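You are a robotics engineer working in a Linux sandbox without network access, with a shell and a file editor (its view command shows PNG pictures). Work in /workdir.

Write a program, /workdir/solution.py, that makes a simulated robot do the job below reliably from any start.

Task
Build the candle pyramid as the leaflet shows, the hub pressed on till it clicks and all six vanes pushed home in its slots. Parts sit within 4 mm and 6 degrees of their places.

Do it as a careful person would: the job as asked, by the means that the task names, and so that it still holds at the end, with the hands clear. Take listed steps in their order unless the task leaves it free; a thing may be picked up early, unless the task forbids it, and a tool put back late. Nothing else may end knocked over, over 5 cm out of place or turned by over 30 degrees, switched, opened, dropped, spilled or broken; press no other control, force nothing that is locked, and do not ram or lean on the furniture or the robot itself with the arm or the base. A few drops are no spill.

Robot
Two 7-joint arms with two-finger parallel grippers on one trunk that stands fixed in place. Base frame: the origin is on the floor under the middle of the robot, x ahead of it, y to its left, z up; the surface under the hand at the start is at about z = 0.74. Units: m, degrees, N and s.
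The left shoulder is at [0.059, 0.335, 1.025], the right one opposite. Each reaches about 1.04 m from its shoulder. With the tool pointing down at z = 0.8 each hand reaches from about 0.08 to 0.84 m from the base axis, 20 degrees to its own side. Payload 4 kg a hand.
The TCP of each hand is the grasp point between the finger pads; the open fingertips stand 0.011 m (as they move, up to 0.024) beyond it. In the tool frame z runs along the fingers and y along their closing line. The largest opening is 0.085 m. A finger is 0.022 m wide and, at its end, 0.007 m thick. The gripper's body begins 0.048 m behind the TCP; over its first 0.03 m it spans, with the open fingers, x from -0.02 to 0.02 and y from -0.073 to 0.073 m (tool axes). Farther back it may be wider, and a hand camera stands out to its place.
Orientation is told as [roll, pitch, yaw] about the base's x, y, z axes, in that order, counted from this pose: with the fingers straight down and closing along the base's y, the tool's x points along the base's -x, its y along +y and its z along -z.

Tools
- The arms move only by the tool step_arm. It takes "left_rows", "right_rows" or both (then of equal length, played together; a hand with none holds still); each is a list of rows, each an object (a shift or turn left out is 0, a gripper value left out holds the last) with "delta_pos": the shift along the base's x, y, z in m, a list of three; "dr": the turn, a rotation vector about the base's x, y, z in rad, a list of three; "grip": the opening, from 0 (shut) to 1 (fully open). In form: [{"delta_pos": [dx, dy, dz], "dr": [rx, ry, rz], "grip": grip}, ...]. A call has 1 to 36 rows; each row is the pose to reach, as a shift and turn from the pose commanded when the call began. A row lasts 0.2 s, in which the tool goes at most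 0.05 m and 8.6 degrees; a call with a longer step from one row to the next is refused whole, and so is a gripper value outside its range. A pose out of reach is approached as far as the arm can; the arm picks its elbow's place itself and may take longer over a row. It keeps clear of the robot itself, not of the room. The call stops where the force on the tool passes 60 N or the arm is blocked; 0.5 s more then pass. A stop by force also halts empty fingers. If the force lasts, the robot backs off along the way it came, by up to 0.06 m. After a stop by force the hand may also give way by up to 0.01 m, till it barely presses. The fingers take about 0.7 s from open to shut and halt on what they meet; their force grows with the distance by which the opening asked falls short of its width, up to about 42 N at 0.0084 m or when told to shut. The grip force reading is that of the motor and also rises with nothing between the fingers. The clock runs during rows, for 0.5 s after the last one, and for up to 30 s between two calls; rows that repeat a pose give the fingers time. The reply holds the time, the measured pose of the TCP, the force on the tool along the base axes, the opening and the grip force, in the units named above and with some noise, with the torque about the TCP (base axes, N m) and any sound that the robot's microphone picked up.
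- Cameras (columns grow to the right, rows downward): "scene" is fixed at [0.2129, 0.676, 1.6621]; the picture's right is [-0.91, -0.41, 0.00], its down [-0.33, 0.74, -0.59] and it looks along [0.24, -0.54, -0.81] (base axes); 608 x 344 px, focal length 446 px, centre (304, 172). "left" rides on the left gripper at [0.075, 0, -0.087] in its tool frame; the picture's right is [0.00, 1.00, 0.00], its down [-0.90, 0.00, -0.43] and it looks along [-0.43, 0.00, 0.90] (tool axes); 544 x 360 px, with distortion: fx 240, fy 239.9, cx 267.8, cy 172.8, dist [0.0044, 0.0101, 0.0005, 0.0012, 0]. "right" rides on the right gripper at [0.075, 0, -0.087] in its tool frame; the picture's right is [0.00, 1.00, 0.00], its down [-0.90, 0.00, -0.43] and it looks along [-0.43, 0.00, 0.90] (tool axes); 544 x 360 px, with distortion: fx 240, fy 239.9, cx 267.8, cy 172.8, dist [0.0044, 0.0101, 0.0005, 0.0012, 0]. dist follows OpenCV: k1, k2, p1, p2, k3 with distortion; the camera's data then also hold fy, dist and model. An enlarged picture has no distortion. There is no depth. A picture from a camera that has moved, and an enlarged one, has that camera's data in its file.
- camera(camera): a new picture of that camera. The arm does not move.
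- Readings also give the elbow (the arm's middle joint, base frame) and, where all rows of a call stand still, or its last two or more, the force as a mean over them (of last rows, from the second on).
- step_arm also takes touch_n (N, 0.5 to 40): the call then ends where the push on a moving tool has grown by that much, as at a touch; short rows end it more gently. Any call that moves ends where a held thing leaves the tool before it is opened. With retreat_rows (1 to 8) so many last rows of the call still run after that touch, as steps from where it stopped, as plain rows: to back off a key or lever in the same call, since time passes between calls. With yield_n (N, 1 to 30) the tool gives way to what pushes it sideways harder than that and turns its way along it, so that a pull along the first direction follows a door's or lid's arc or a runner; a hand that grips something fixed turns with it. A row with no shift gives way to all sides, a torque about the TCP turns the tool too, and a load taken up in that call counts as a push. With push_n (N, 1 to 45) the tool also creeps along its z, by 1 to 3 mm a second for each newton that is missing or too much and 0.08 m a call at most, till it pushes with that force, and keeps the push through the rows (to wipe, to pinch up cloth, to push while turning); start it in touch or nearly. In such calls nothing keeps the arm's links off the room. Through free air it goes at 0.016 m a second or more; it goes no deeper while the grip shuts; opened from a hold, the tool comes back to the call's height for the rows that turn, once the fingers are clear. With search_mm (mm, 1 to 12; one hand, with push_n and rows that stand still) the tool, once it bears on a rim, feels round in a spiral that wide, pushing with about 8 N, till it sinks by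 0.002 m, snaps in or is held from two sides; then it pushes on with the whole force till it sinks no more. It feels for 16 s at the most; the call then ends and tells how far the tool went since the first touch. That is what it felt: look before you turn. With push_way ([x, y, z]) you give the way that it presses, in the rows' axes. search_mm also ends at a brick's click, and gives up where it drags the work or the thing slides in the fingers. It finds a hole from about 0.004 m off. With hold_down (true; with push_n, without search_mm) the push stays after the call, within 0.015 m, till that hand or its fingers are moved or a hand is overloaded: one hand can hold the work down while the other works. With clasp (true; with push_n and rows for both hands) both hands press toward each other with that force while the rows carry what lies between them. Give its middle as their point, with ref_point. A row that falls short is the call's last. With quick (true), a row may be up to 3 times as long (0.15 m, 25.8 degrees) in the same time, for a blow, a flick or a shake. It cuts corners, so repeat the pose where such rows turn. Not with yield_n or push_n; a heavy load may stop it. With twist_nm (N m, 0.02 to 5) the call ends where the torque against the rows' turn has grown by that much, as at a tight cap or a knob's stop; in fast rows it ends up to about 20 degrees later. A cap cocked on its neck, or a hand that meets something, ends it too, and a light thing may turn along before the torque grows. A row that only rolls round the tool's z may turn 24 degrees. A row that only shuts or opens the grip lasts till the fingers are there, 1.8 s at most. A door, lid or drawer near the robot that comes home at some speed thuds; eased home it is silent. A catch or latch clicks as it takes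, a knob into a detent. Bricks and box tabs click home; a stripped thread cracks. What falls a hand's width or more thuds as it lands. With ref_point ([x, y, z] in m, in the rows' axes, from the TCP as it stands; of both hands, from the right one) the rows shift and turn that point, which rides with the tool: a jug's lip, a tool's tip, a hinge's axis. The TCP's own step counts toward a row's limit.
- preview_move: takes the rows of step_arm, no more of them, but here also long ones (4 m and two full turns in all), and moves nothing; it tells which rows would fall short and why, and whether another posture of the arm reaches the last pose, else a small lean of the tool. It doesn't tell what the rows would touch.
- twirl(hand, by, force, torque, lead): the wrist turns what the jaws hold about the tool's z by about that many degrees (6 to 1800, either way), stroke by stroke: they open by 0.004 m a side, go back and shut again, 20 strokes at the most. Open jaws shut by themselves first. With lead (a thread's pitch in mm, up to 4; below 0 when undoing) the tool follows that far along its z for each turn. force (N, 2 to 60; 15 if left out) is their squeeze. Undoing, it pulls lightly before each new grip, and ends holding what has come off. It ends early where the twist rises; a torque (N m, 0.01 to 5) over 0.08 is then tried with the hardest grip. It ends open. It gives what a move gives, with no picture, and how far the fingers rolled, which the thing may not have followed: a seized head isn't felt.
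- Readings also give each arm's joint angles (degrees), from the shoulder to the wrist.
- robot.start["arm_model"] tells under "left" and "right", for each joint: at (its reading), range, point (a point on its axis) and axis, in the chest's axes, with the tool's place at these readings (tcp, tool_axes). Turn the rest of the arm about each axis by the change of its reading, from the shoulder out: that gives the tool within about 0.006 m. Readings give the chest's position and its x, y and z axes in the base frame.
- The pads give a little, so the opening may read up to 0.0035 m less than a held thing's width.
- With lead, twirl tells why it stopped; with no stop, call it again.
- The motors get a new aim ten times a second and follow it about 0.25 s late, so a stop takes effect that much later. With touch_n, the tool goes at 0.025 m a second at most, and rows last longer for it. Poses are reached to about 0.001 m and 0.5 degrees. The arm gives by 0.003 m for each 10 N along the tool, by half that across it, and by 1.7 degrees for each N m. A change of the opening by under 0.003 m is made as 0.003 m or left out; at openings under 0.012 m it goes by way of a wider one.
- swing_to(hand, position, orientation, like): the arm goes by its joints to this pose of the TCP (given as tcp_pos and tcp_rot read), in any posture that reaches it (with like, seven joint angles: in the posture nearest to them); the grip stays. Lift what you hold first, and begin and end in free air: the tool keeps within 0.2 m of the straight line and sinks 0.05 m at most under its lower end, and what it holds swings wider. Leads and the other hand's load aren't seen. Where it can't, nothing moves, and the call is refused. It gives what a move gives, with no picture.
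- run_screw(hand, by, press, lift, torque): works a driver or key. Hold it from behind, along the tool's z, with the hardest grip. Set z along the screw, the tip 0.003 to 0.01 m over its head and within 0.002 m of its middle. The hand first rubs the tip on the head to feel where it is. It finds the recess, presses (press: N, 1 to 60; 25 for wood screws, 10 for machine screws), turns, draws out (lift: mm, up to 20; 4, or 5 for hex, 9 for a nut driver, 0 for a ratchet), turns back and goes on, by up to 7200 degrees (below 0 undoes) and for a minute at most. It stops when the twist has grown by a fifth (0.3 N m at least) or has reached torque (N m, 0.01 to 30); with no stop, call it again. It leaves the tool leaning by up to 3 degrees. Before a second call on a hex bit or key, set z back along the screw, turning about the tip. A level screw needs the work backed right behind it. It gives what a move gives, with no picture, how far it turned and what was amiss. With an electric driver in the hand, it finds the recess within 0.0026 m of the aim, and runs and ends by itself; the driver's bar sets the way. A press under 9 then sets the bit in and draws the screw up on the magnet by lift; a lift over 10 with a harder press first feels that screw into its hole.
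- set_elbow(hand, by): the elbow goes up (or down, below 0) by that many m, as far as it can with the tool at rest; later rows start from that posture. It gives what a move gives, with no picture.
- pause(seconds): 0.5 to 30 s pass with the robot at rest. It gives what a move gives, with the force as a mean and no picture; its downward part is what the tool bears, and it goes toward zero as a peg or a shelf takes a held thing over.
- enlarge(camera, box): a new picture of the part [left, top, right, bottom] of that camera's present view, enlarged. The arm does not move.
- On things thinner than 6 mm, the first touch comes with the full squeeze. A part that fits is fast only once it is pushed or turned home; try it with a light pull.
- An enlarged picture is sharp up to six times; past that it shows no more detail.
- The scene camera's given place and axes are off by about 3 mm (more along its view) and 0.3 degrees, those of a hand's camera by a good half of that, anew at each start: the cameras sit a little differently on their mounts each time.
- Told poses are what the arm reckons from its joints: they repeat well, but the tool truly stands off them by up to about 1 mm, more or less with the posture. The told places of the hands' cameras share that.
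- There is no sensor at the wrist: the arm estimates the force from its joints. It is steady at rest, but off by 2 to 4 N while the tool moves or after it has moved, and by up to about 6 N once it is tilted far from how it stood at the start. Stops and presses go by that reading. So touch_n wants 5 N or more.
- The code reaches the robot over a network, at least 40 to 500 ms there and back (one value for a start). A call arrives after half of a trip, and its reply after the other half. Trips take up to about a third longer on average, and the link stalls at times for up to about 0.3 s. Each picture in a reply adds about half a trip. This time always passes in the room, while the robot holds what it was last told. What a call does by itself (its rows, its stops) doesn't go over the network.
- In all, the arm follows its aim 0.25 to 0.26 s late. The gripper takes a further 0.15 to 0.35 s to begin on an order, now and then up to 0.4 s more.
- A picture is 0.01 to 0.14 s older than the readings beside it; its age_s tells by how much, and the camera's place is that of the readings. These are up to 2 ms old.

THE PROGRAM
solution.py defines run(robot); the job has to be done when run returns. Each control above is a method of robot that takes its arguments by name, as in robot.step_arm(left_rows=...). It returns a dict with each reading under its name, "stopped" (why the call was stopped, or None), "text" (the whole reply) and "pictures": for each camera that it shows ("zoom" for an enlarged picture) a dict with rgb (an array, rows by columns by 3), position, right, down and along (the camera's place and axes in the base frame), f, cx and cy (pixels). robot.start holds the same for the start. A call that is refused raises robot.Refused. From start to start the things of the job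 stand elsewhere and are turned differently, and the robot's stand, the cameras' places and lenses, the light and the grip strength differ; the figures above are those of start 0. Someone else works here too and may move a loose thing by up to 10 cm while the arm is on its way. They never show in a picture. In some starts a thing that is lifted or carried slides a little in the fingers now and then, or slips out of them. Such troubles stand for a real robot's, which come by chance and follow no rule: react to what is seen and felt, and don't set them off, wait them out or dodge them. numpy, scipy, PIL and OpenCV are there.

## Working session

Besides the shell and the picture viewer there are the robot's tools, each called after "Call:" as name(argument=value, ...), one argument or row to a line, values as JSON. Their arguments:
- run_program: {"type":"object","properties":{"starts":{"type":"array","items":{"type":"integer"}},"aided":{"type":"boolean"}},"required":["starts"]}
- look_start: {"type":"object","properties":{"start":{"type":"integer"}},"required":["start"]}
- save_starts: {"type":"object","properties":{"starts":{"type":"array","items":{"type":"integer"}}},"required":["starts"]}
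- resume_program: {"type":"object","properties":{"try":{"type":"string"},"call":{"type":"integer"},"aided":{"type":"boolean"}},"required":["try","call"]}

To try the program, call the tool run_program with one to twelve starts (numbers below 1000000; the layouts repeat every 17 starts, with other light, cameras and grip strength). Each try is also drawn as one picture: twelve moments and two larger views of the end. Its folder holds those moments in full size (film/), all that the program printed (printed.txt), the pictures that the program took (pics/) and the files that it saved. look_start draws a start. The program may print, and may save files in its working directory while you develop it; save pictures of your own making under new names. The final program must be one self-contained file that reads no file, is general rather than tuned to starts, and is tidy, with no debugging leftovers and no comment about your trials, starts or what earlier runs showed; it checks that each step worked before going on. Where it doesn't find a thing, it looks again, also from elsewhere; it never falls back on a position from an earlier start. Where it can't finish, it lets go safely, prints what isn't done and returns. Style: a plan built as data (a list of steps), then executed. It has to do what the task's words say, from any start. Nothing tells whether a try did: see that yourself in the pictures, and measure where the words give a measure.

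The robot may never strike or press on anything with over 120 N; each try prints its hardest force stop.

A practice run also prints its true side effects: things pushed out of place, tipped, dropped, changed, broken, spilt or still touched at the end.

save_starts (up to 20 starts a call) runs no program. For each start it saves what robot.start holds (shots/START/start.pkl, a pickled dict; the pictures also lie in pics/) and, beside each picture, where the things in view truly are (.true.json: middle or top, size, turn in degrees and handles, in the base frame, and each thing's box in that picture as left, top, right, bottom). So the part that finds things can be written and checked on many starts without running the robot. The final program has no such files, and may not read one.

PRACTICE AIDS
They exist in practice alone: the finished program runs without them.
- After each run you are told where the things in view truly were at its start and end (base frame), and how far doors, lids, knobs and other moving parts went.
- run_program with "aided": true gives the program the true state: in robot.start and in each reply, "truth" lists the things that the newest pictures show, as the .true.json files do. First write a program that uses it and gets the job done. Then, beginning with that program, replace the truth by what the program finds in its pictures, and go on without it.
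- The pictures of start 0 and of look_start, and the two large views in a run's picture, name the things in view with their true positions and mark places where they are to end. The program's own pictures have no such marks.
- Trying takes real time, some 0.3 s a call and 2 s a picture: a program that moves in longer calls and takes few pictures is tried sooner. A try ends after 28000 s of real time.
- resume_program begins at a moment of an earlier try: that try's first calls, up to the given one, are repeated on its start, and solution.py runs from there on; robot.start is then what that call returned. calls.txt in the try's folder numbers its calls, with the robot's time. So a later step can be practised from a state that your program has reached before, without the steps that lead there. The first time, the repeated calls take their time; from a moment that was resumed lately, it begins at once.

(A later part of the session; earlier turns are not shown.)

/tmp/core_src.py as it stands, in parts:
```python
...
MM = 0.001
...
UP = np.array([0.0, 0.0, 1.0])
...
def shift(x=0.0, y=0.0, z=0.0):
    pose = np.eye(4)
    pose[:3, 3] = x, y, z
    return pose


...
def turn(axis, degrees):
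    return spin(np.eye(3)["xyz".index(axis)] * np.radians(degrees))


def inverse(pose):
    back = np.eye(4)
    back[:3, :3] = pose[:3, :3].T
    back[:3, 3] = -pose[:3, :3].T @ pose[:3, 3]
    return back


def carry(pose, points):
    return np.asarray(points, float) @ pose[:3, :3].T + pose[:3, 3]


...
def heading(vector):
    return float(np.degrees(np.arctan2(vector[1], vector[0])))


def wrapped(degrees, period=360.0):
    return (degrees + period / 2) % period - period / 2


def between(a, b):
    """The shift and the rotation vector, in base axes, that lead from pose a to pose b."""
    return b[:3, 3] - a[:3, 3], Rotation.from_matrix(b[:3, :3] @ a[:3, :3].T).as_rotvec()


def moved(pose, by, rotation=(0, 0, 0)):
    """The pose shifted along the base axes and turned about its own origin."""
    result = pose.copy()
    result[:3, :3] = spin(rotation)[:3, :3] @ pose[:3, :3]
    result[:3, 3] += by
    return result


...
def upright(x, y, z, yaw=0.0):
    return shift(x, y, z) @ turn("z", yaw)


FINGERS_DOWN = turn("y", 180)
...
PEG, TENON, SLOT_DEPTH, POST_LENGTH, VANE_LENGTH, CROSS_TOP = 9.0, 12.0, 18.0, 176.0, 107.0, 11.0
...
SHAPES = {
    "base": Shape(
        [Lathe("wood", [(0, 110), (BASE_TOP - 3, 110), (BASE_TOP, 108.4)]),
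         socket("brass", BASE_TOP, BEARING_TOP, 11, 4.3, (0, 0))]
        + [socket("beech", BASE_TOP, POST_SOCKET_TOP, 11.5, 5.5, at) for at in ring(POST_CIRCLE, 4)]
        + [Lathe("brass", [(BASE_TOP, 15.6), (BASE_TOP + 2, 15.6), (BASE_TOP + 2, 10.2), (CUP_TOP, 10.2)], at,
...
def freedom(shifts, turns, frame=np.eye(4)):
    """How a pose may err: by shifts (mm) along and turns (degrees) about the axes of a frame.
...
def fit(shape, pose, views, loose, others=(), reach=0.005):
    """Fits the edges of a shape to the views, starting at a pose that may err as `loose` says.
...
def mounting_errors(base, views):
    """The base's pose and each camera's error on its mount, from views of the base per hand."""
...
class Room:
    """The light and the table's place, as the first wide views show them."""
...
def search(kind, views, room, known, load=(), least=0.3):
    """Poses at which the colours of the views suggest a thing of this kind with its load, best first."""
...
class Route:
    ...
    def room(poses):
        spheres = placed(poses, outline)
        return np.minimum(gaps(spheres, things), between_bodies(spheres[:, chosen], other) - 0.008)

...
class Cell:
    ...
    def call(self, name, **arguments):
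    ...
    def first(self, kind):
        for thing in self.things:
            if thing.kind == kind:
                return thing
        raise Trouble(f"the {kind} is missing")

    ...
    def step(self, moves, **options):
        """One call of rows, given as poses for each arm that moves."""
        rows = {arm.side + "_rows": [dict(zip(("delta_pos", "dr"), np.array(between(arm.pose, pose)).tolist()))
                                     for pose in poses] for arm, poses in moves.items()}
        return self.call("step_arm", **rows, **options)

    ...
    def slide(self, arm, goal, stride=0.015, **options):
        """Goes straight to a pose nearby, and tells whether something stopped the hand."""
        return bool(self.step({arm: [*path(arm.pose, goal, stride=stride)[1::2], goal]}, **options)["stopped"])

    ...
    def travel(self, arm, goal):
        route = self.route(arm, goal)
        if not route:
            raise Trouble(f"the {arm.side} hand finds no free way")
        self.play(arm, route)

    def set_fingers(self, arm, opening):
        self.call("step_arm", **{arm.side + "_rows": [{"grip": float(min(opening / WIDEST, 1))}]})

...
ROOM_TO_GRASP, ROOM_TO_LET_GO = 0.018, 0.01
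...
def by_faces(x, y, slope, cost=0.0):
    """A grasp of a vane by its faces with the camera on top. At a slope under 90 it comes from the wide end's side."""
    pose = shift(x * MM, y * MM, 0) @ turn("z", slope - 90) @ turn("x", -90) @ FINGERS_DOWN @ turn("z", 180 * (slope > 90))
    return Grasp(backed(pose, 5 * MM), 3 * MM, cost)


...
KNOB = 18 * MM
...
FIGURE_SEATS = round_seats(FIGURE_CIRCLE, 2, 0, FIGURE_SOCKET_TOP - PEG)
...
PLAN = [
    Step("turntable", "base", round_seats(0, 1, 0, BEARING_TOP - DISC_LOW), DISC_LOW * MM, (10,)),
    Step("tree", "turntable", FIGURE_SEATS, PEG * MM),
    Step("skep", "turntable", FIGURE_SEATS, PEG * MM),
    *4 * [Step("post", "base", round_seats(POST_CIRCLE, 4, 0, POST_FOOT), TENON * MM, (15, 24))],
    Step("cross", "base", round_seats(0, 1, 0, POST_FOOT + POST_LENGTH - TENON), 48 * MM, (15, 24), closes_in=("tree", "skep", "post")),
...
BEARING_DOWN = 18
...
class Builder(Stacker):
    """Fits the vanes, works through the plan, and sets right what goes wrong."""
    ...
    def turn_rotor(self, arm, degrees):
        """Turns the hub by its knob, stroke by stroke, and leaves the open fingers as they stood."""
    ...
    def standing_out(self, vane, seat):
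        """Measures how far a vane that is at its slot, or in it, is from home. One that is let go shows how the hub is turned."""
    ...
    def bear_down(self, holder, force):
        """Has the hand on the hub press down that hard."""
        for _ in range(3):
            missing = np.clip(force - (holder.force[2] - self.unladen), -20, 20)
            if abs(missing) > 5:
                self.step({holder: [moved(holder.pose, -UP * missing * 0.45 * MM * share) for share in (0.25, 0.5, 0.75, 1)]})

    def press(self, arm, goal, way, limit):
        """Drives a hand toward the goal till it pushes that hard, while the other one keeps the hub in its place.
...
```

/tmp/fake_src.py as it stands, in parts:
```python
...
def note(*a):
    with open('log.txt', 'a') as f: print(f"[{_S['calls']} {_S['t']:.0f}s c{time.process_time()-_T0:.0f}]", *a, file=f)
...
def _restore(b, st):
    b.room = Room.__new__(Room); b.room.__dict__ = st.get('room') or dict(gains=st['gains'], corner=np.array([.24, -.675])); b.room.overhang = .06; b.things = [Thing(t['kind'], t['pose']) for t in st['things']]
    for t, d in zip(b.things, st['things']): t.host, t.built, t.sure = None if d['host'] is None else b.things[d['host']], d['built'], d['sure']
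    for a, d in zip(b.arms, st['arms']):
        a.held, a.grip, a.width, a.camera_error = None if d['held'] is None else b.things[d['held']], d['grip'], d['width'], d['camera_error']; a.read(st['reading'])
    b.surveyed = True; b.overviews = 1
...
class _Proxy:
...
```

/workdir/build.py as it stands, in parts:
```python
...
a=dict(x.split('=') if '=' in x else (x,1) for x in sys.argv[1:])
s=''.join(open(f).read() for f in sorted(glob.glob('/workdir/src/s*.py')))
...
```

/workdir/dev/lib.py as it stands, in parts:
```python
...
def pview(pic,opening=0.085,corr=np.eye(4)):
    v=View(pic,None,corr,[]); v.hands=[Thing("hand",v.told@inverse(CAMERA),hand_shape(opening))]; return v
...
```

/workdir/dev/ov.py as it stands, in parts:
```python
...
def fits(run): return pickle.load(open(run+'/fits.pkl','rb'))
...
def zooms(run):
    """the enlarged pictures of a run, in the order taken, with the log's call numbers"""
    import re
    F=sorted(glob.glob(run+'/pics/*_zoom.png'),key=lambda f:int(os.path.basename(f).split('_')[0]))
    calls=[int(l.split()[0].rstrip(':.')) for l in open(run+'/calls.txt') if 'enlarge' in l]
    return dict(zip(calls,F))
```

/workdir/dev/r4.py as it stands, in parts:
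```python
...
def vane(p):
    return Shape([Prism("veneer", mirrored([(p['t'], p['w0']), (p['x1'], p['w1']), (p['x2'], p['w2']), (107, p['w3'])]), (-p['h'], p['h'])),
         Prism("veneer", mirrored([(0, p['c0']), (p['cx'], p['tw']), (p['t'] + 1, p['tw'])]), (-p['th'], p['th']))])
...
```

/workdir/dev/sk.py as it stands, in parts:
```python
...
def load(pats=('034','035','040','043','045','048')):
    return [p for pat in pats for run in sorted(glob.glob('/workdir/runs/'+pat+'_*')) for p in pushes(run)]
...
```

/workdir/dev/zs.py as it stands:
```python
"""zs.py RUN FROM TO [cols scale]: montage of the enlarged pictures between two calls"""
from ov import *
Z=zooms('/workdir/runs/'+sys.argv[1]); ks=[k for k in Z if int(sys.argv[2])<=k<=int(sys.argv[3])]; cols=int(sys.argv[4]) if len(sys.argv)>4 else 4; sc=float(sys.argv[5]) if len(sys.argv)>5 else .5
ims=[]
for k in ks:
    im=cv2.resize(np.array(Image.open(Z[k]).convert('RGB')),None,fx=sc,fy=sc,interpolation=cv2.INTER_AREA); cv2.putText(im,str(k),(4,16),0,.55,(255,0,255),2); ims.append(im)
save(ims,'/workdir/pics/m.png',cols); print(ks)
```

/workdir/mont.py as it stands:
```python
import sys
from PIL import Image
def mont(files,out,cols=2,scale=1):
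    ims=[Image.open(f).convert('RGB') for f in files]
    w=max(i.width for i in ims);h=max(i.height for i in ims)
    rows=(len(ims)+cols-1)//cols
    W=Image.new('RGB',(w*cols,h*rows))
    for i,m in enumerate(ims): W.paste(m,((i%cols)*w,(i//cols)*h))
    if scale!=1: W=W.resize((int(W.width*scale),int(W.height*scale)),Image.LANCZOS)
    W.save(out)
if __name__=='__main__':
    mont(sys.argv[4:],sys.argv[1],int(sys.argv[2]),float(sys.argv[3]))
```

```bash
cd /workdir/dev; cat > sk3.py <<'E'
from lib import *
import sk
np.set_printoptions(precision=1)
A=[p for p in sk.load() if p['shut'] and p['after'] and p['before']]
F={}
rows=[]
def pose(d): return moved(FINGERS_DOWN,d['p'],Rotation.from_euler('xyz',d['r'],degrees=True).as_rotvec())
for p in A:
    if p['run'] not in F: F[p['run']]=[f for f in pickle.load(open(p['run']+'/fits.pkl','rb')) if f['kind']=='vane']
    fs=[f for f in F[p['run']] if f['call']<p['n']]; c=fs[-1]['call']; f=max((f for f in fs if f['call']==c),key=lambda f:f['q'])
    V=f['pose']; 
    if V[2,1]<0: V=V@turn('x',180)
    dy=(p['after'][1]-p['before'][1]+180)%360-180
    end=carry(V,[VANE_LENGTH*MM,0,0])
    h0=p['seq'][0][4]['p']
    E=np.array([carry(inverse(pose(s[3])),end)*1000 for s in p['seq']])  # vane end in the tool frame
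    P=np.array([s[1] for s in p['seq']])
    k=min(int(np.argmax(np.abs(E[:,0])<12)) or len(E)-1,len(E)-1)
    Fv=np.array([(s[3]['F']-p['seq'][0][3]['F'])@V[:3,:3] for s in p['seq']])
    Fh=np.array([[(s[3]['F']-p['seq'][0][3]['F'])@a for a in (V[:3,0],np.cross(UP,V[:3,0]),UP)] for s in p['seq']])
    rows.append(dict(p=p,dy=dy,E=E,P=P,k=k,Fv=Fv,Fh=Fh,V=V,tw=np.degrees(np.arcsin(pose(p['seq'][k][3])[:3,1]@V[:3,0]))))
pickle.dump(rows,open('/tmp/rows.pkl','wb'))
Y=np.array([r['E'][r['k'],1] for r in rows]); D=np.array([r['dy'] for r in rows]); Z=np.array([r['E'][r['k'],2] for r in rows])
print('y at contact',np.percentile(Y,[1,10,50,90,99]),'y0',np.percentile([r['E'][0,1] for r in rows],[1,10,50,90,99]),'z',np.percentile(Z,[1,10,50,90,99]))
for lo,hi in zip([-9,-2,-1.5,-1,-.5,0,.5,1,1.5,2],[-2,-1.5,-1,-.5,0,.5,1,1.5,2,9]):
    m=(Y>=lo)&(Y<hi)
    if m.any(): print(lo,hi,m.sum(),'dyaw',np.percentile(D[m],[10,50,90]),'>4.5:',(D[m]>4.5).sum())
for r in rows[5:400:60]: print(r['dy'],r['p']['att'],r['k']); print(np.c_[r['E'],r['Fv'],r['Fh']][::2])
E
python3 sk3.py
```

```text
y at contact [-1.7 -0.8  0.2  1.1  1.8] y0 [-1.1 -0.7 -0.2  0.3  0.7] z [16.2 17.1 18.  19.  19.5]
-9 -2 1 dyaw [-0.3 -0.3 -0.3] >4.5: 0
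-2 -1.5 4 dyaw [-2.  -0.1  4.5] >4.5: 1
-1.5 -1 14 dyaw [-0.8  0.   1.6] >4.5: 0
-1 -0.5 36 dyaw [-0.4  1.   9.2] >4.5: 7
-0.5 0 75 dyaw [-1.   0.6  7. ] >4.5: 10
0 0.5 86 dyaw [-1.1  0.2  3.7] >4.5: 7
0.5 1 54 dyaw [-1.4  0.3  3.7] >4.5: 4
1 1.5 28 dyaw [-1.6 -0.2  4.3] >4.5: 3
1.5 2 7 dyaw [-0.9 -0.6  3.7] >4.5: 1
2 9 2 dyaw [-0.1  2.6  5.4] >4.5: 1
0.0 1 3
[[17.9  0.  19.2  0.   0.   0.   0.   0.   0. ]
 [12.4  0.6 18.4  1.1 -1.1  0.1  1.1 -0.9 -0.7]
 [11.1 -0.1 18.9 12.5  1.5  4.1 12.5 -1.8  3.8]
 [10.  -0.1 19.1 23.4  3.9  5.6 23.4 -1.2  6.3]
 [10.  -0.3 19.  34.   3.2  4.6 34.  -1.   4.9]]
0.10000000000002274 1 3
[[18.1 -0.7 18.9  0.   0.   0.   0.   0.   0. ]
 [12.4 -0.5 17.9  1.   0.9 -0.2  1.   0.7  0.5]
 [10.8  0.  18.1  9.9  1.6  0.1  9.9  1.   1.1]
 [ 9.8  0.5 18.  20.4  3.   4.3 20.4 -0.9  5. ]
 [ 9.3 -0.2 18.7 31.3  3.2  3.6 31.3 -0.3  4.6]]
0.09999999999999432 2 3
[[18.4 -0.1 19.6  0.   0.   0.   0.   0.   0. ]
 [13.1  0.4 18.3  0.3  0.4  0.   0.3  0.2  0.3]
 [10.7 -0.5 16.5  5.4 -0.4 -0.4  5.4 -0.  -0.6]
 [10.2  0.3 16.3 14.2  0.5 -1.5 14.2  1.4 -0.7]
 [ 9.4  0.7 16.3 23.1  0.9 -1.4 23.1  1.6 -0.3]
 [ 9.   1.  15.9 32.7  4.1  0.1 32.7  2.8  3. ]
 [ 8.9  0.1 16.2 40.9  1.9 -0.1 40.9  1.4  1.3]]
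0.0 1 3
[[18.2 -0.3 19.7  0.   0.   0.   0.   0.   0. ]
 [12.5 -0.6 18.4  1.3 -0.8 -1.4  1.3  0.4 -1.6]
 [11.   0.  17.1 10.4 -1.1 -0.2 10.4 -0.7 -0.8]
 [ 9.5  0.8 17.  16.8 -1.5  1.2 16.8 -1.9  0. ]
 [ 9.4  0.7 16.8 26.1 -2.   0.9 26.1 -2.1 -0.5]
 [ 9.1  0.4 16.8 34.9 -0.4  1.1 34.9 -1.1  0.9]]
0.4000000000000057 2 3
[[17.9 -0.4 20.2  0.   0.   0.   0.   0.   0. ]
 [12.6  0.4 18.6  0.6  0.1  0.3  0.6 -0.2  0.3]
 [10.2  0.5 17.8 10.4  3.4  2.7 10.4  0.4  4.4]
 [ 8.3  0.3 17.5 17.8  2.2  2.7 17.8 -0.4  3.6]
 [ 7.9  0.3 16.5 31.   4.2  3.3 31.   0.5  5.5]
 [ 7.7  0.1 17.1 39.   1.2  1.6 39.  -0.3  2.2]]
-0.9000000000000057 1 3
[[18.7  0.3 18.9  0.   0.   0.   0.   0.   0. ]
 [12.9 -0.2 17.6 -1.3 -0.1 -0.8 -1.3  0.5 -0.7]
 [10.3  0.9 17.5  4.1 -1.   0.3  4.1 -0.9 -0.5]
 [10.   0.9 16.5 15.5  1.5  4.  15.5 -1.7  4.1]
 [ 9.1  1.9 16.3 23.9  1.8  3.9 23.9 -1.5  4.3]
 [ 9.3  1.8 16.1 34.2  1.6  5.1 34.2 -2.4  5.1]]
```

```bash
cd /workdir/dev; cat > sk4.py <<'E'
import pickle,numpy as np
np.set_printoptions(precision=1,suppress=True,linewidth=200)
R=pickle.load(open('/tmp/rows.pkl','rb'))
D=np.array([r['dy'] for r in R])
f=lambda a:' '.join('%4.1f'%x for x in a)
for r in R:
    if r['dy']>8:
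        print(r['p']['run'][-11:],r['p']['n'],'att',r['p']['att'],'dy %.1f'%r['dy'],'tw %.1f'%r['tw'],'station %.0f'%np.degrees(np.arctan2(r['V'][1,0],r['V'][0,0])))
        print('   y ',f(r['E'][:8,1]),'| x',f(r['E'][:8,0]),'| Fz',f(r['Fv'][:8,2]))
print('tw',np.percentile([r['tw'] for r in R],[5,50,95]))
st=np.array([np.degrees(np.arctan2(r['V'][1,0],r['V'][0,0])) for r in R])
for lo in range(-180,180,15):
    m=(st>=lo)&(st<lo+15)
    if m.any(): print(lo,m.sum(),(D[m]>4.5).sum(),np.percentile(D[m],[10,50,90]))
E
python3 sk4.py; grep -n "def hand_shape" -A22 ../src/s2_shapes.py; grep -n '"vane"' -B1 -A4 ../src/s2_shapes.py | head -20
```

```text
035_start64 486 att 1 dy 8.6 tw -0.1 station -98
   y  -0.9 -0.3 -0.7 -0.5 -1.5 -1.9 -0.8 -1.5 | x 18.5 15.4 12.9 10.4  9.1  8.5  6.8  6.5 | Fz  0.0  1.0  0.6  0.6  1.0  0.4  1.4  1.3
040_start68 390 att 1 dy 9.2 tw 0.1 station -95
   y  -0.4  0.0 -0.4 -0.5 -0.4 -0.8 -1.1 -0.9 | x 17.8 15.1 11.9  9.1  6.1  3.0  0.2 -2.3 | Fz  0.0 -0.5 -1.5 -0.6  0.5 -1.1 -0.5  1.1
040_start71 399 att 1 dy 8.1 tw -0.1 station -152
   y  -0.8 -0.5 -0.8 -0.1 -1.2 -1.6 -1.4 -1.6 | x 18.4 16.0 12.1 10.7  6.8  5.9  5.0  5.0 | Fz  0.0  0.0 -0.1  1.0 -0.2  1.1  1.3  1.7
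040_start72 603 att 2 dy 10.3 tw -0.0 station -104
   y  -0.4  0.1 -0.6 -0.9 -1.5 -1.3 -2.7 -1.1 | x 17.4 14.8 12.0  8.9  5.9  3.1 -0.2 -2.3 | Fz  0.0 -0.5 -1.0 -0.6  0.4 -0.1  0.6 -1.0
040_start72 616 att 3 dy 9.9 tw -0.1 station -94
   y  -0.4 -0.4 -0.5 -0.3 -0.2 -2.0 -1.5 -1.2 | x 18.2 15.1 12.8  9.4  6.8  3.8  1.6 -1.7 | Fz  0.0 -1.1 -0.9  0.1 -0.1 -0.4 -1.4 -0.2
040_start72 889 att 1 dy 9.8 tw 0.0 station -96
   y  -0.6 -0.1 -1.2 -0.6 -1.6 -0.8 -1.5 -1.7 | x 18.0 15.3 12.4  9.8  7.1  3.2  1.3 -2.2 | Fz  0.0 -0.4  0.1  0.5  1.0 -0.4 -0.4  0.3
040_start72 902 att 2 dy 8.3 tw -0.2 station -86
   y  -0.1 -0.5  0.1 -0.3 -0.3 -1.2 -1.1 -1.0 | x 18.2 15.7 12.3  9.5  6.6  5.4  3.8  4.1 | Fz  0.0  0.3  1.3  0.7  1.9  2.7  4.7  1.3
040_start73 397 att 1 dy 15.1 tw -0.2 station -106
   y  -0.1 -0.0 -0.2 -0.0 -0.9 -0.8 -1.9 -0.6 | x 18.4 15.7 12.7 10.1  6.5  3.9  0.6 -2.1 | Fz  0.0 -0.1  1.1  0.6  1.0 -0.6 -0.5 -1.0
040_start75 849 att 1 dy 14.3 tw -0.1 station -157
   y  -0.4 -0.1 -0.5 -0.5 -0.8 -0.9 -0.7 -1.3 | x 18.4 15.3 12.8 10.0  5.9  3.4  0.3 -2.7 | Fz  0.0 -0.9 -2.0  0.6 -2.0 -0.8 -0.1 -0.1
043_start76 601 att 1 dy 14.8 tw -0.2 station -161
   y   0.1 -0.1 -0.3  0.3 -0.4  0.4 -0.8 -0.9 | x 17.9 14.9 12.1  8.8  6.7  3.1  0.7 -2.5 | Fz  0.0 -0.1 -0.2  0.3  1.8  0.0  0.1  0.1
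043_start78 831 att 1 dy 11.9 tw -0.1 station -105
   y  -0.4 -0.1 -0.5 -0.6 -0.4 -0.6 -0.8 -0.7 | x 18.2 15.3 12.4  9.3  6.0  3.8  0.3 -1.9 | Fz  0.0 -0.5 -1.1 -0.5 -0.2  0.0  0.6  0.8
043_start80 392 att 1 dy 10.6 tw -0.2 station -158
   y   0.3  0.2 -0.0  0.2  0.5  0.1  0.1 -0.5 | x 18.5 15.3 12.1  9.2  6.9  3.2  0.3 -2.4 | Fz  0.0 -0.4  0.4 -0.9  1.1 -1.1  0.4 -0.3
045_start93 566 att 1 dy 11.4 tw -0.4 station -158
   y   0.2  0.4  0.1  0.2 -0.5 -1.4 -0.4 -0.9 | x 18.2 15.0 12.4 10.4  6.5  3.4  0.9 -2.3 | Fz  0.0 -0.2 -0.3  1.0  0.5  0.5 -0.6 -1.3
045_start97 427 att 2 dy 10.0 tw 0.0 station -158
   y  -0.4 -0.6  0.5 -0.6 -0.5 -1.4 -0.8 -1.0 | x 18.3 15.1 12.7  9.3  6.1  3.4  0.6 -2.7 | Fz  0.0 -0.3 -0.9 -1.1 -0.5 -0.5 -0.1 -0.7
045_start98 1254 att 1 dy 14.0 tw -0.1 station -164
   y  -0.6 -0.3 -0.5 -0.3 -0.7 -1.6 -1.6 -1.0 | x 18.6 15.8 12.9 10.0  7.0  3.8  0.5 -2.1 | Fz  0.0  0.4  0.1  0.9  1.4 -0.5 -0.8 -0.1
tw [-0.3  0.   0.4]
-180 20 2 [-0.8 -0.1  4.1]
-165 112 14 [-1.5 -0.2  5.3]
-150 17 0 [-1.3  0.3  1.8]
-120 30 3 [-0.6  0.5  4.5]
-105 98 13 [-0.2  0.9  6.1]
-90 12 2 [-0.1  0.3  4.7]
75 3 0 [-0.   0.2  1.2]
105 3 0 [-0.5 -0.1  0.8]
120 1 0 [-0.3 -0.3 -0.3]
150 10 0 [-0.6  0.   1.6]
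165 1 0 [2.3 2.3 2.3]
117:def hand_shape(opening):
118-    """The fingers and the palm, as far as the hand's own camera sees them."""
119-    y, z = opening / 2 / MM, fingertip(opening) / MM
120-    sides = [[(y, z - 38), (y + 7, z - 38), (y + 7, z), (y, z)],
121-             [(y + 7, z - 38), (y + 14, z - 38), (y + 14, z - 8), (y + 7, z - 4)],
122-             [(7, -78), (20, -84), (y + 13, z - 52), (y + 13, z - 38), (y + 1, z - 38)],
123-             [(25, -88), (66, -88), (y + 32, z - 52), (y + 13, z - 38), (y + 8, z - 50)]]
124-    side_view = turn("z", 90) @ turn("x", 90)
125-    solids = [block("hand", (-32, 32), (-40, 40), (-140, -70)), block("hand", (-21, 21), (-18, 18), (-70, -56))]
126-    for yaw in (0, 180):
127-        for polygon, half in zip(sides, (11, 8, 20, 14)):
128-            solids.append(Prism("hand", polygon, (-half, half), turn("z", yaw) @ side_view))
129-    return Shape(solids)
68-        [block("slot", (-0.2, -0.1), (-5, 5), (-1.4, 1.4), shift(z=0.7 * MM) @ slot_frame(k)) for k in range(6)]),
69:    "vane": Shape(vane_solids()),
70-    "post tray": Shape(
71-        [block("wood", (-135, 135), (-130, 167), (-15, 0))]
72-        + [Lathe("wood", [(0, radius), (height, radius)], (x, y)) for x, y, radius, height in
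73-           [(x, 0, 11.5, 13) for x in POST_ROW] + [(x, -85, 12, 9) for x in POST_ROW]
--
94-    "vane tray": [("cross", shift(0, 0, 10 * MM))]
95:    + [("vane", shift(x * MM, y * MM, 7.5 * MM) @ turn("y", ON_EDGE) @ turn("x", 90)) for x, y in VANE_RACKS],
96-}
97-
98-# The tilts about y at which a loose part comes to rest.
99-RESTS = {"turntable": (0, 18, 36, 105), "tree": (0, 55, 78, 100), "skep": (0, 98), "post": (0, 90), "candle": (0, 90),
100:         "cross": (0,), "hub": (0, 90, 135), "vane": (0, ON_EDGE)}
101-
102-# Round parts whose sockets or slots show how they are turned, and after how many degrees these repeat.
103-TURNS = {kind: (Shape(SHAPES[kind].solids, SHAPES[kind].marks, plain=2), period)
104-         for kind, period in (("turntable", 180), ("hub", 60))}
```

```bash
cd /workdir/dev; python3 zs.py 049_start139 672 693 2 1.35
```

```text
[672, 673, 692, 693]
```

View /workdir/pics/m.png

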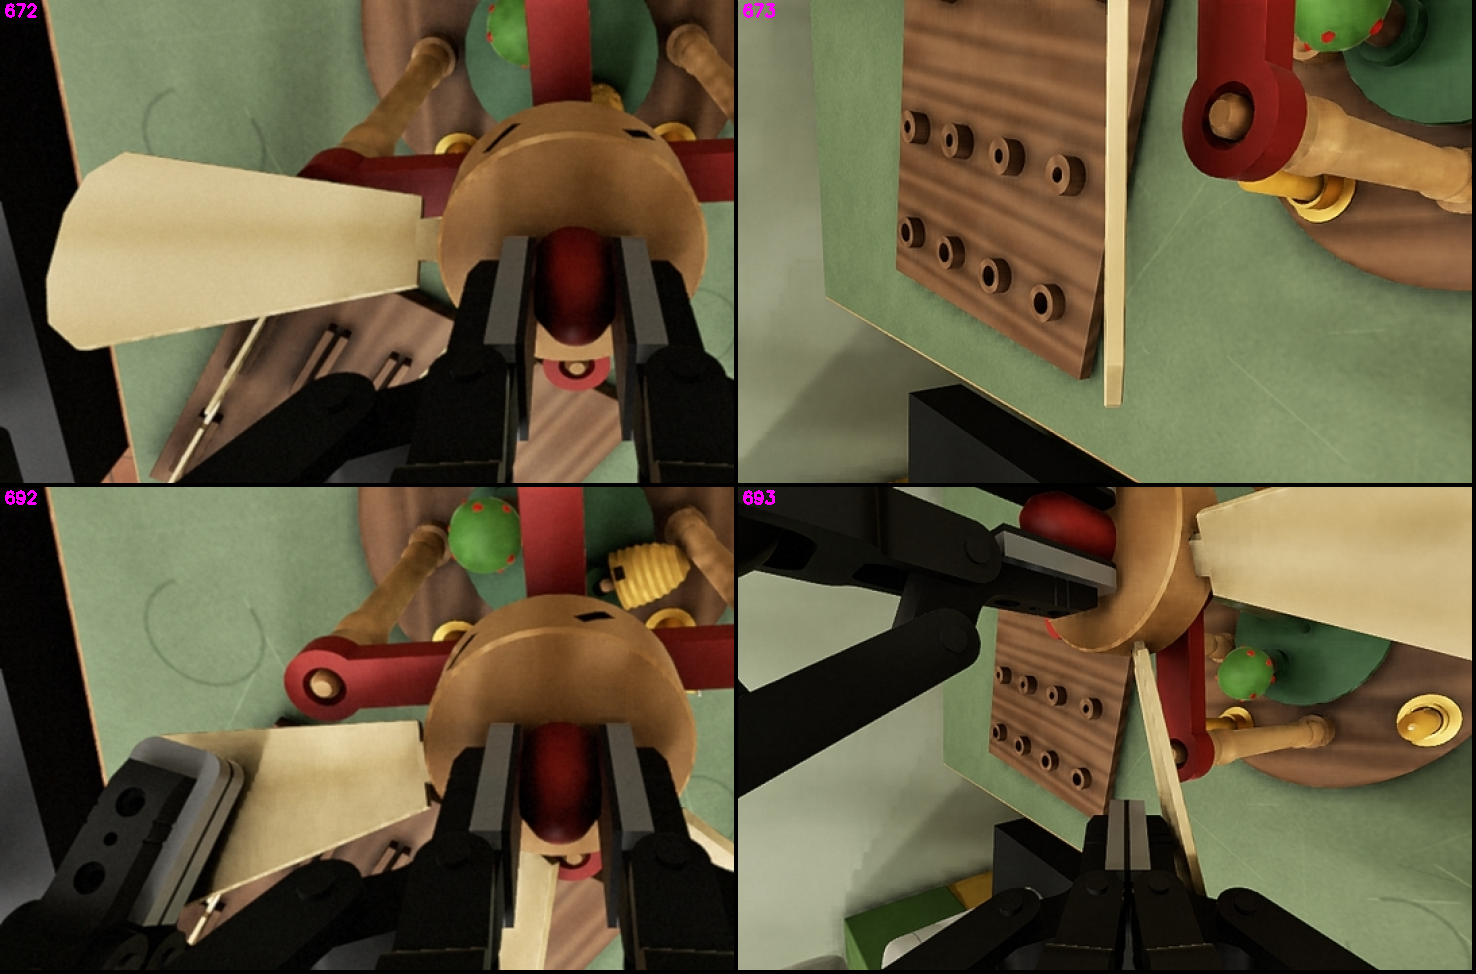

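```bash
cd /workdir; cat > solution.py <<'E'
def run(robot):
    for k, v in robot.start.items():
        if any(w in k for w in ("tcp", "force", "torque", "time")): print(k, v)
    robot.enlarge(camera="right", box=[136, 110, 408, 290])
    robot.enlarge(camera="left", box=[20, 110, 360, 335])
E
```

```text
(no output)
```

Call:
resume_program(
  try="049_start139",
  call=686,
)

```text
start 139: the program ran to its end; ended at 1113 s after 2 calls; force stops 0; side effects: advent hub is still touched; advent vane2 is still touched; picture: runs/050_start139/film.png
truly, at the start (base frame, m): pyramid base middle [0.495, 0.006, 0.758], turned -77.0 degrees; pyramid turntable middle [0.473, 0.504, 0.844], turned -161.0 degrees; skep figure middle [0.261, 0.115, 0.762], turned -126.0 degrees; apple tree figure middle [0.555, 0.347, 0.767], turned -42.0 degrees; turned post middle [0.419, 0.419, 0.844], turned -94.0 degrees; beeswax candle middle [0.334, 0.425, 0.79], turned -94.0 degrees; turned post middle [0.414, 0.355, 0.844], turned -94.0 degrees; beeswax candle middle [0.329, 0.361, 0.79], turned -94.0 degrees; turned post middle [0.409, 0.291, 0.844], turned -94.0 degrees; beeswax candle middle [0.325, 0.297, 0.79], turned -94.0 degrees; turned post middle [0.405, 0.227, 0.844], turned -94.0 degrees; beeswax candle middle [0.32, 0.233, 0.79], turned -94.0 degrees; pyramid cross middle [0.465, -0.389, 0.77], turned -113.0 degrees; pyramid vane middle [0.415, -0.257, 0.771], turned -113.0 degrees; pyramid vane middle [0.366, -0.373, 0.771], turned -113.0 degrees; pyramid vane middle [0.371, -0.239, 0.771], turned -113.0 degrees
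truly, at the end (base frame, m): pyramid base middle [0.497, 0.006, 0.758], turned -77.0 degrees; pyramid turntable middle [0.498, 0.006, 0.862], turned 133.0 degrees; skep figure middle [0.518, -0.015, 0.805], turned -112.0 degrees; apple tree figure middle [0.477, 0.028, 0.815], turned -2.0 degrees; turned post middle [0.564, 0.022, 0.845], turned -47.0 degrees; beeswax candle middle [0.544, 0.082, 0.793], turned -32.0 degrees; turned post middle [0.481, 0.072, 0.845], turned -92.0 degrees; beeswax candle middle [0.449, -0.071, 0.793], turned 133.0 degrees; turned post middle [0.431, -0.009, 0.845], turned -62.0 degrees; beeswax candle middle [0.422, 0.052, 0.793], turned 87.0 degrees; turned post middle [0.513, -0.06, 0.845], turned -136.0 degrees; beeswax candle middle [0.573, -0.041, 0.793], turned -91.0 degrees; pyramid cross middle [0.497, 0.006, 0.926], turned -77.0 degrees; pyramid vane middle [0.477, -0.056, 0.961], turned -109.0 degrees; pyramid vane middle [0.542, -0.043, 0.961], turned -49.0 degrees; pyramid vane middle [0.431, -0.006, 0.961], turned -169.0 degrees
time 1113.0
left_tcp_pos [0.4975, 0.0055, 0.9963]
left_tcp_rot [1.6, -0.7, -79.2]
left_ft_force [30.1, 4.8, 10.9]
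left_torque [-0.02, -0.15, -0.03]
left_grasp_force 38.7
right_tcp_pos [0.3663, -0.0292, 0.9748]
right_tcp_rot [-45.5, 8.2, -177.6]
right_ft_force [-34.8, -4.3, 2.0]
right_torque [-0.01, 0.94, 0.62]
right_grasp_force 29.2
```

```bash
cd /workdir; ls runs/050_start139/pics; python3 mont.py pics/m.png 2 1.4 runs/050_start139/pics/*zoom.png
```

```text
744_zoom.json
744_zoom.png
745_zoom.json
745_zoom.png
```

View /workdir/pics/m.png

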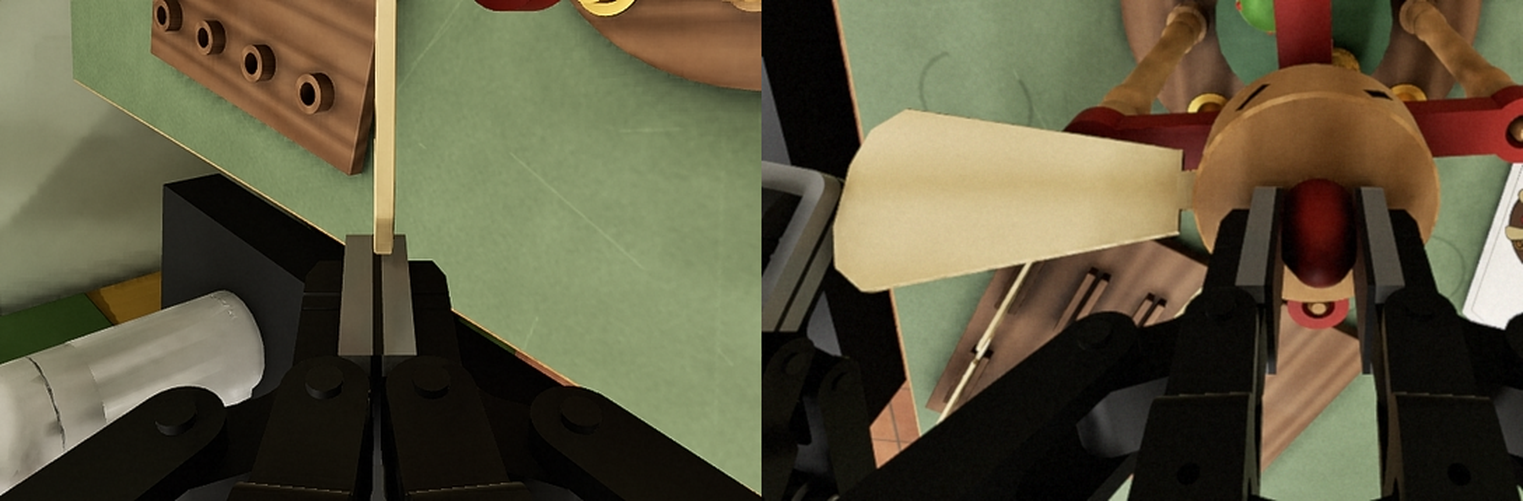

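```bash
cd /workdir; sed -n 70,120p dev/wrap.py; cat build.py; cat dev/again.py; sed -n 88,110p src/s5_arms.py; grep -n "def vane_solids" -A10 src/s2_shapes.py;  grep -n "def slot_frame" -A4 src/s2_shapes.py; grep -n "def fingertip" -A4 src/s2_shapes.py
```

```text
    if step.kind == STOP_AT or (STOP_AT == 'next' and len(self.to_do()) < _S.setdefault('stage', len(self.to_do()))): raise SystemExit
    return _carry_out(self, step)
Builder.carry_out = _logged_step
class _Proxy:
    def __init__(s, robot, start): s._r, s.start = robot, start
    def __getattr__(s, n): return getattr(s._r, n)
_run = run
def run(robot):
    global PLAN
    _S['start'] = _S['last'] = robot.start
    if RESUME:
        st = min((pickle.load(open(f, 'rb')) for f in RESUME.split(',')), key=lambda st: abs(st['reading']['time'] - robot.start['time'])); _S['start'] = st['start']; _S['calls'] = st['call']; _S['last'] = st['reading']
        robot = _Proxy(robot, st['start']); Cell.survey = lambda self: _restore(self, st)
    try: _run(robot)
    except SystemExit: pass
    except Exception: note(traceback.format_exc()); print(traceback.format_exc().splitlines()[-1][-150:])
    finally: pickle.dump(_S['fits'], open('fits.pkl', 'wb')); note('END')
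def _wrapmany(name):
    f = getattr(Builder, name)
    def g(self, *a, **k):
        _S['many'] = []
        try: return f(self, *a, **k)
        finally:
            many, _S['many'] = _S['many'], None
            if name == 'gauge_rotor' and many: many = many[1:] or many
            if many:
                x, m = max(many, key=lambda p: p[1].quality); _keep(f'{name}[{len(many)}]', _kind(x[0]) if _kind(x[0]) != '?' else 'hub', many[0][0][1], m, x[2], x[4])
    setattr(Builder, name, g)
for _n in ('find_in_hand', 'gauge_rotor'): _wrapmany(_n)
_grasp = Builder.grasp
def _logged_grasp(self, arm, part, grasp):
    note('GRASP', arm.side, part.kind, show(part.pose), 'lean %.0f' % angle((part.pose @ grasp.pose)[:3, 2], -UP), 'vs axis %.0f' % angle(grasp.pose[:3, 2], -UP), 'cost %.1f room %.0f' % (grasp.cost, grasp.room * 1000)); return _grasp(self, arm, part, grasp)
Builder.grasp = _logged_grasp
_recover = Builder.recover
def _logged_recover(self, let_down):
    pickle.dump(_state(self), open(f"state_{_S['calls']}.pkl", 'wb')); note('RECOVER', let_down); return _recover(self, let_down)
Builder.recover = _logged_recover
"""build.py [final] [resume=PATH] [stop=KIND] [extra=FILE]"""
import sys,glob,os
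a=dict(x.split('=') if '=' in x else (x,1) for x in sys.argv[1:])
s=''.join(open(f).read() for f in sorted(glob.glob('/workdir/src/s*.py')))
if 'final' in a: s=''.join(l for l in s.splitlines(True) if not l.strip().startswith('note('))
else:
    s+=f"\nRESUME={','.join(map(os.path.abspath,a['resume'].split(','))) if 'resume' in a else None!r}\nSTOP_AT={a.get('stop')!r}\nSKIP=True\n"+open('/workdir/dev/wrap.py').read()
    if 'extra' in a: s+=open(a['extra']).read()
compile(s,'solution.py','exec'); open('/workdir/solution.py','w').write(s); print(len(s.splitlines()),'lines')

# ---- dev hook: breaks off the push of the first and of the last vane
_push_home = Builder.push_home; _broken = set()
def _breaking(self, arm, step, vane, slot):
    n = len(self.to_do())
    if n in (5, 0) and n not in _broken:
        _broken.add(n); raise Trouble('broken off by the hook')
    return _push_home(self, arm, step, vane, slot)
Builder.push_home = _breaking
class Arm:
    """One arm: its kinematics, its latest readings, and what it holds at which pose in the tool's frame."""

    def __init__(self, start, side):
        model, chest = start["arm_model"][side], shift(*start["chest position"])
        chest[:3, :3] = Rotation.from_matrix(np.transpose(start["chest axes"])).as_matrix()
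        tool = shift(*model["tcp"])
        tool[:3, :3] = Rotation.from_matrix(np.transpose(model["tool_axes"])).as_matrix()
        self.side, self.sign, self.tool = side, 1 if side == "left" else -1, chest @ tool
        self.zero, self.limits = np.radians(model["at"]), np.radians(np.clip(model["range"], *np.hsplit(TRAVEL, 2)))
        self.points, self.axes = carry(chest, model["point"]), unit(model["axis"]) @ chest[:3, :3].T
        self.twists = np.zeros((7, 4, 4))
        self.twists[:, :3, :3] = np.cross(np.eye(3), self.axes[:, None])
        self.twists[:, :3, 3] = np.cross(self.points, self.axes)
        self.park = self.posture(np.radians(PARK_JOINTS))[0]
        self.held, self.grip, self.width, self.camera_error = None, np.eye(4), 0.0, np.eye(4)
        self.setbacks, self.blocked = 0, []
        self.read(start)
        self.parked = self.body_at(self.park, np.radians(PARK_JOINTS))
        self.lens = start["pictures"][side]
        self.mount = inverse(self.pose) @ camera_pose(self.lens)

    def read(self, reply):
18:def vane_solids():
19-    """A vane from the tip of its tang on along x."""
20-    return [Prism("veneer", mirrored(half), (-1.75, 1.75)) for half in (
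21-        [(21.3, 11), (96.3, 23.9), (104, 17.9), (VANE_LENGTH, 8)], [(0, 2.9), (3.2, 5.1), (22.3, 5.1)])]
22-
23-
24-def skep_solids(ribbed):
25-    """A skep on its peg. Unless it is ribbed, its coils show in its outline alone."""
26-    coils = [(round(PEG + 4.375 * (k + half), 3), radius * share) for k, radius in enumerate((15, 15, 14.8, 14.4, 13.8, 12.8, 11.3, 8.8))
27-             for half, share in ((0, 1), (0.5, 0.92))][:-1]
28-    return [Lathe("straw", coils + [(44, 4)], smooth=() if ribbed else [z for z, _ in coils[1:]]),
13:def slot_frame(index):
14-    """A slot of the hub: x points out of it and y along its slanted width."""
15-    return turn("z", 60 * index) @ shift(HUB_RADIUS * MM, 0, SLOT_HEIGHT * MM) @ turn("x", SLOT_SLANT)
16-
17-
112:def fingertip(opening):
113-    """How far the fingertips stand beyond the TCP."""
114-    return np.sqrt(0.0575 ** 2 - (opening / 2 - 0.0057) ** 2) - 0.033
115-
116-
```

Call:
save_starts(
  starts=[139],
)

```text
shots/139: start.pkl, pics/000_scene.true.json, pics/000_right.true.json, pics/000_left.true.json
```

```bash
cd /workdir/dev; cat > mk139.py <<'E'
from ov import *
run='/workdir/runs/049_start139'; Z=zooms(run); ks=sorted(Z)
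def V(k,side,op=0.018):
    j=json.load(open(Z[k][:-3]+'json')); j['rgb']=np.array(Image.open(Z[k]).convert('RGB')); v=pview(j,op); v.side=side; v.n=k; return v
S=[V(k,'left' if i<4 else 'right',.085) for i,k in enumerate(ks[:8])]; room=Room(S)
looks={'left':[V(k,'left',.085) for k in ks[8:12]],'right':[V(k,'right',.085) for k in ks[12:16]]}
g=search('base',S,room,[]); b=max((fit(SHAPES['base'],p,S,freedom([4,4,.5],[.1,.1,2],p),[],.012) for p in g[:6]),key=lambda m:m.quality).pose
B,E=mounting_errors(b,looks); print(B[:3,3],{s:np.r_[e[:3,3]*1000,np.degrees(between(np.eye(4),e)[1])] for s,e in E.items()})
P={s.kind:s for s in PLAN}
base=upright(.497,.006,B[2,3],-77); tt=base@P['turntable'].seats[0]@turn('z',210); hub=upright(*(tt@P['hub'].seats[0])[:3,3],-169)
T=[('base',base,None),('turntable',tt,0),('hub',hub,1),('skep',tt@FIGURE_SEATS[0],1),('tree',tt@FIGURE_SEATS[1],1),('cross',base@P['cross'].seats[0],0)]
T+=[(k,base@s,0) for k in('post','candle') for s in P[k].seats]+[('vane',hub@P['vane'].seats[k],2) for k in(2,1,0)]
start=pickle.load(open('/workdir/shots/139/start.pkl','rb'))
pickle.dump(dict(start=start,room=room.__dict__,call=686,things=[dict(kind=k,pose=p,host=h,built=h is not None,sure=True) for k,p,h in T],
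  arms=[dict(held=None,grip=np.eye(4),width=0.003,camera_error=E[s]) for s in('left','right')],reading={'time':1113.0}),open('/workdir/runs/state139.pkl','wb'))
E
python3 mk139.py
cat > exp.py <<'E'

# ---- dev hook: push experiments from a resumed press
def run(robot):
    st = pickle.load(open('/workdir/runs/state139.pkl', 'rb')); st['reading'] = {k: v for k, v in robot.start.items() if k != 'pictures'}
    _S['start'] = st['start']; _S['calls'] = st['call']; _S['last'] = st['reading']
    b = Builder(_Proxy(robot, st['start'])); _restore(b, st)
    try: experiment(b)
    except Exception: note(traceback.format_exc()); print(traceback.format_exc().splitlines()[-1][-150:])
    finally: pickle.dump(_S['fits'], open('fits.pkl', 'wb')); note('END')
def res(*a):
    with open('res.txt', 'a') as f: print(*a, file=f)
def ease(b):
    for _ in range(5):
        b.step({a: [moved(a.pose, a.force * [1, 1, a.side == 'right'] * .00028 * s) for s in (.3, .6, 1)] for a in b.arms})
    b.anchor, b.unladen = b.arms[0].pose, -2.5
def trial(b, slope, y, z, force, snap=True):
    holder, arm = b.arms; step, vane, hub = PLAN[-1], b.things[-1], b.first('hub'); slot = step.seats[0]
    off = wrapped(heading(hub.pose[:3, 0]) + 163)
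    if abs(off) > 7:
        axis = shift(*hub.pose[:3, 3]); b.bear_down(holder, 0); b.set_fingers(holder, KNOB + ROOM_TO_LET_GO); b.turn_rotor(holder, -off); b.set_fingers(holder, 0)
        b.bear_down(holder, BEARING_DOWN); b.anchor = holder.pose; b.left = b.standing_out(vane, slot)
    yaw, left = heading(hub.pose[:3, 0]), b.left
    b.travel(arm, vane.pose @ shift(0.008) @ by_faces(VANE_LENGTH, 0, slope).pose @ shift(-10.5 * MM, -y * MM, -z * MM))
    V, seq, calm, step0 = vane.pose, [], arm.force, b.step
    def spy(moves, **o):
        r = step0(moves, **o)
        if len(moves) == 2 and len(moves[arm]) == 2:
            p = (arm.force - calm) @ V[:3, 0]; e = carry(inverse(arm.pose) @ V, [VANE_LENGTH * MM, 0, 0]) / MM; seq.append('%.0f(%.1f)' % (p, e[1]))
            if snap == 'all' or (snap and p > force): b.call('enlarge', camera='right', box=[204, 150, 340, 240])
        return r
    b.step = spy
    n = _S['calls']; b.press(arm, moved(arm.pose, -V[:3, 0] * (left + 0.018)), -V[:3, 0], force); del b.step
    b.slide(arm, moved(arm.pose, V[:3, 0] * (0.026 - (carry(inverse(arm.pose) @ V, [VANE_LENGTH * MM, 0, 0]))[0])))
    b.left = b.standing_out(vane, slot)
    res(n, 'slope', slope, 'y', y, 'z', z, 'dyaw %.1f' % wrapped(heading(hub.pose[:3, 0]) - yaw), 'left %.1f' % b.left, ' '.join(seq[2:]))
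def experiment(b):
    ease(b); arm, vane = b.arms[1], b.things[-1]
    b.slide(arm, moved(arm.pose, vane.pose[:3, 0] * 0.02)); b.left = b.standing_out(vane, PLAN[-1].seats[0])
    for t in TRIALS: trial(b, *t)
E
(cat exp.py; echo "TRIALS=[(s,y,13,14) for s in (81,72) for y in (0,-2,2,-4,4,-6,6)]") > /tmp/hook.py; cd ..; python3 build.py extra=/tmp/hook.py
```

```text
[0.4949 0.0056 0.7415] {'left': array([-1.2255,  1.3279, -2.5502, -0.0317, -0.0672, -0.1734]), 'right': array([-0.9492,  0.8045, -2.4125,  0.0087, -0.1532,  0.1091])}
2702 lines
```

```bash
cd /workdir/dev; sed -i "s/'left %.1f' % b.left/'left %.1f' % (b.left \/ MM)/" exp.py; (cat exp.py; echo "TRIALS=[(s,y,13,14) for s in (81,72) for y in (0,-2,2,-4,4,-6,6)]") > /tmp/hook.py; cd ..; python3 build.py extra=/tmp/hook.py
```

```text
2702 lines
```

Call:
resume_program(
  try="049_start139",
  call=686,
)

```text
start 139: the program ran to its end; ended at 1302 s after 198 calls; force stops 0; side effects: advent hub is still touched; picture: runs/052_start139/film.png
truly, at the start (base frame, m): pyramid base middle [0.495, 0.006, 0.758], turned -77.0 degrees; pyramid turntable middle [0.473, 0.504, 0.844], turned -161.0 degrees; skep figure middle [0.261, 0.115, 0.762], turned -126.0 degrees; apple tree figure middle [0.555, 0.347, 0.767], turned -42.0 degrees; turned post middle [0.419, 0.419, 0.844], turned -94.0 degrees; beeswax candle middle [0.334, 0.425, 0.79], turned -94.0 degrees; turned post middle [0.414, 0.355, 0.844], turned -94.0 degrees; beeswax candle middle [0.329, 0.361, 0.79], turned -94.0 degrees; turned post middle [0.409, 0.291, 0.844], turned -94.0 degrees; beeswax candle middle [0.325, 0.297, 0.79], turned -94.0 degrees; turned post middle [0.405, 0.227, 0.844], turned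 -94.0 degrees; beeswax candle middle [0.32, 0.233, 0.79], turned -94.0 degrees; pyramid cross middle [0.465, -0.389, 0.77], turned -113.0 degrees; pyramid vane middle [0.415, -0.257, 0.771], turned -113.0 degrees; pyramid vane middle [0.366, -0.373, 0.771], turned -113.0 degrees; pyramid vane middle [0.371, -0.239, 0.771], turned -113.0 degrees
truly, at the end (base frame, m): pyramid base middle [0.5, 0.007, 0.758], turned -77.0 degrees; pyramid turntable middle [0.498, 0.005, 0.862], turned 136.0 degrees; skep figure middle [0.558, -0.017, 0.77], turned -28.0 degrees; apple tree figure middle [0.473, 0.024, 0.816], turned -20.0 degrees; turned post middle [0.565, 0.021, 0.845], turned -44.0 degrees; beeswax candle middle [0.547, 0.082, 0.793], turned -32.0 degrees; turned post middle [0.483, 0.072, 0.845], turned -87.0 degrees; beeswax candle middle [0.453, -0.07, 0.793], turned 133.0 degrees; turned post middle [0.433, -0.01, 0.845], turned -61.0 degrees; beeswax candle middle [0.425, 0.053, 0.793], turned 87.0 degrees; turned post middle [0.514, -0.06, 0.845], turned -136.0 degrees; beeswax candle middle [0.576, -0.04, 0.793], turned -91.0 degrees; pyramid cross middle [0.497, 0.004, 0.926], turned -77.0 degrees; pyramid vane middle [0.477, -0.061, 0.959], turned -106.0 degrees; pyramid vane middle [0.542, -0.044, 0.961], turned -46.0 degrees; pyramid vane middle [0.431, -0.012, 0.958], turned -167.0 degrees
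```

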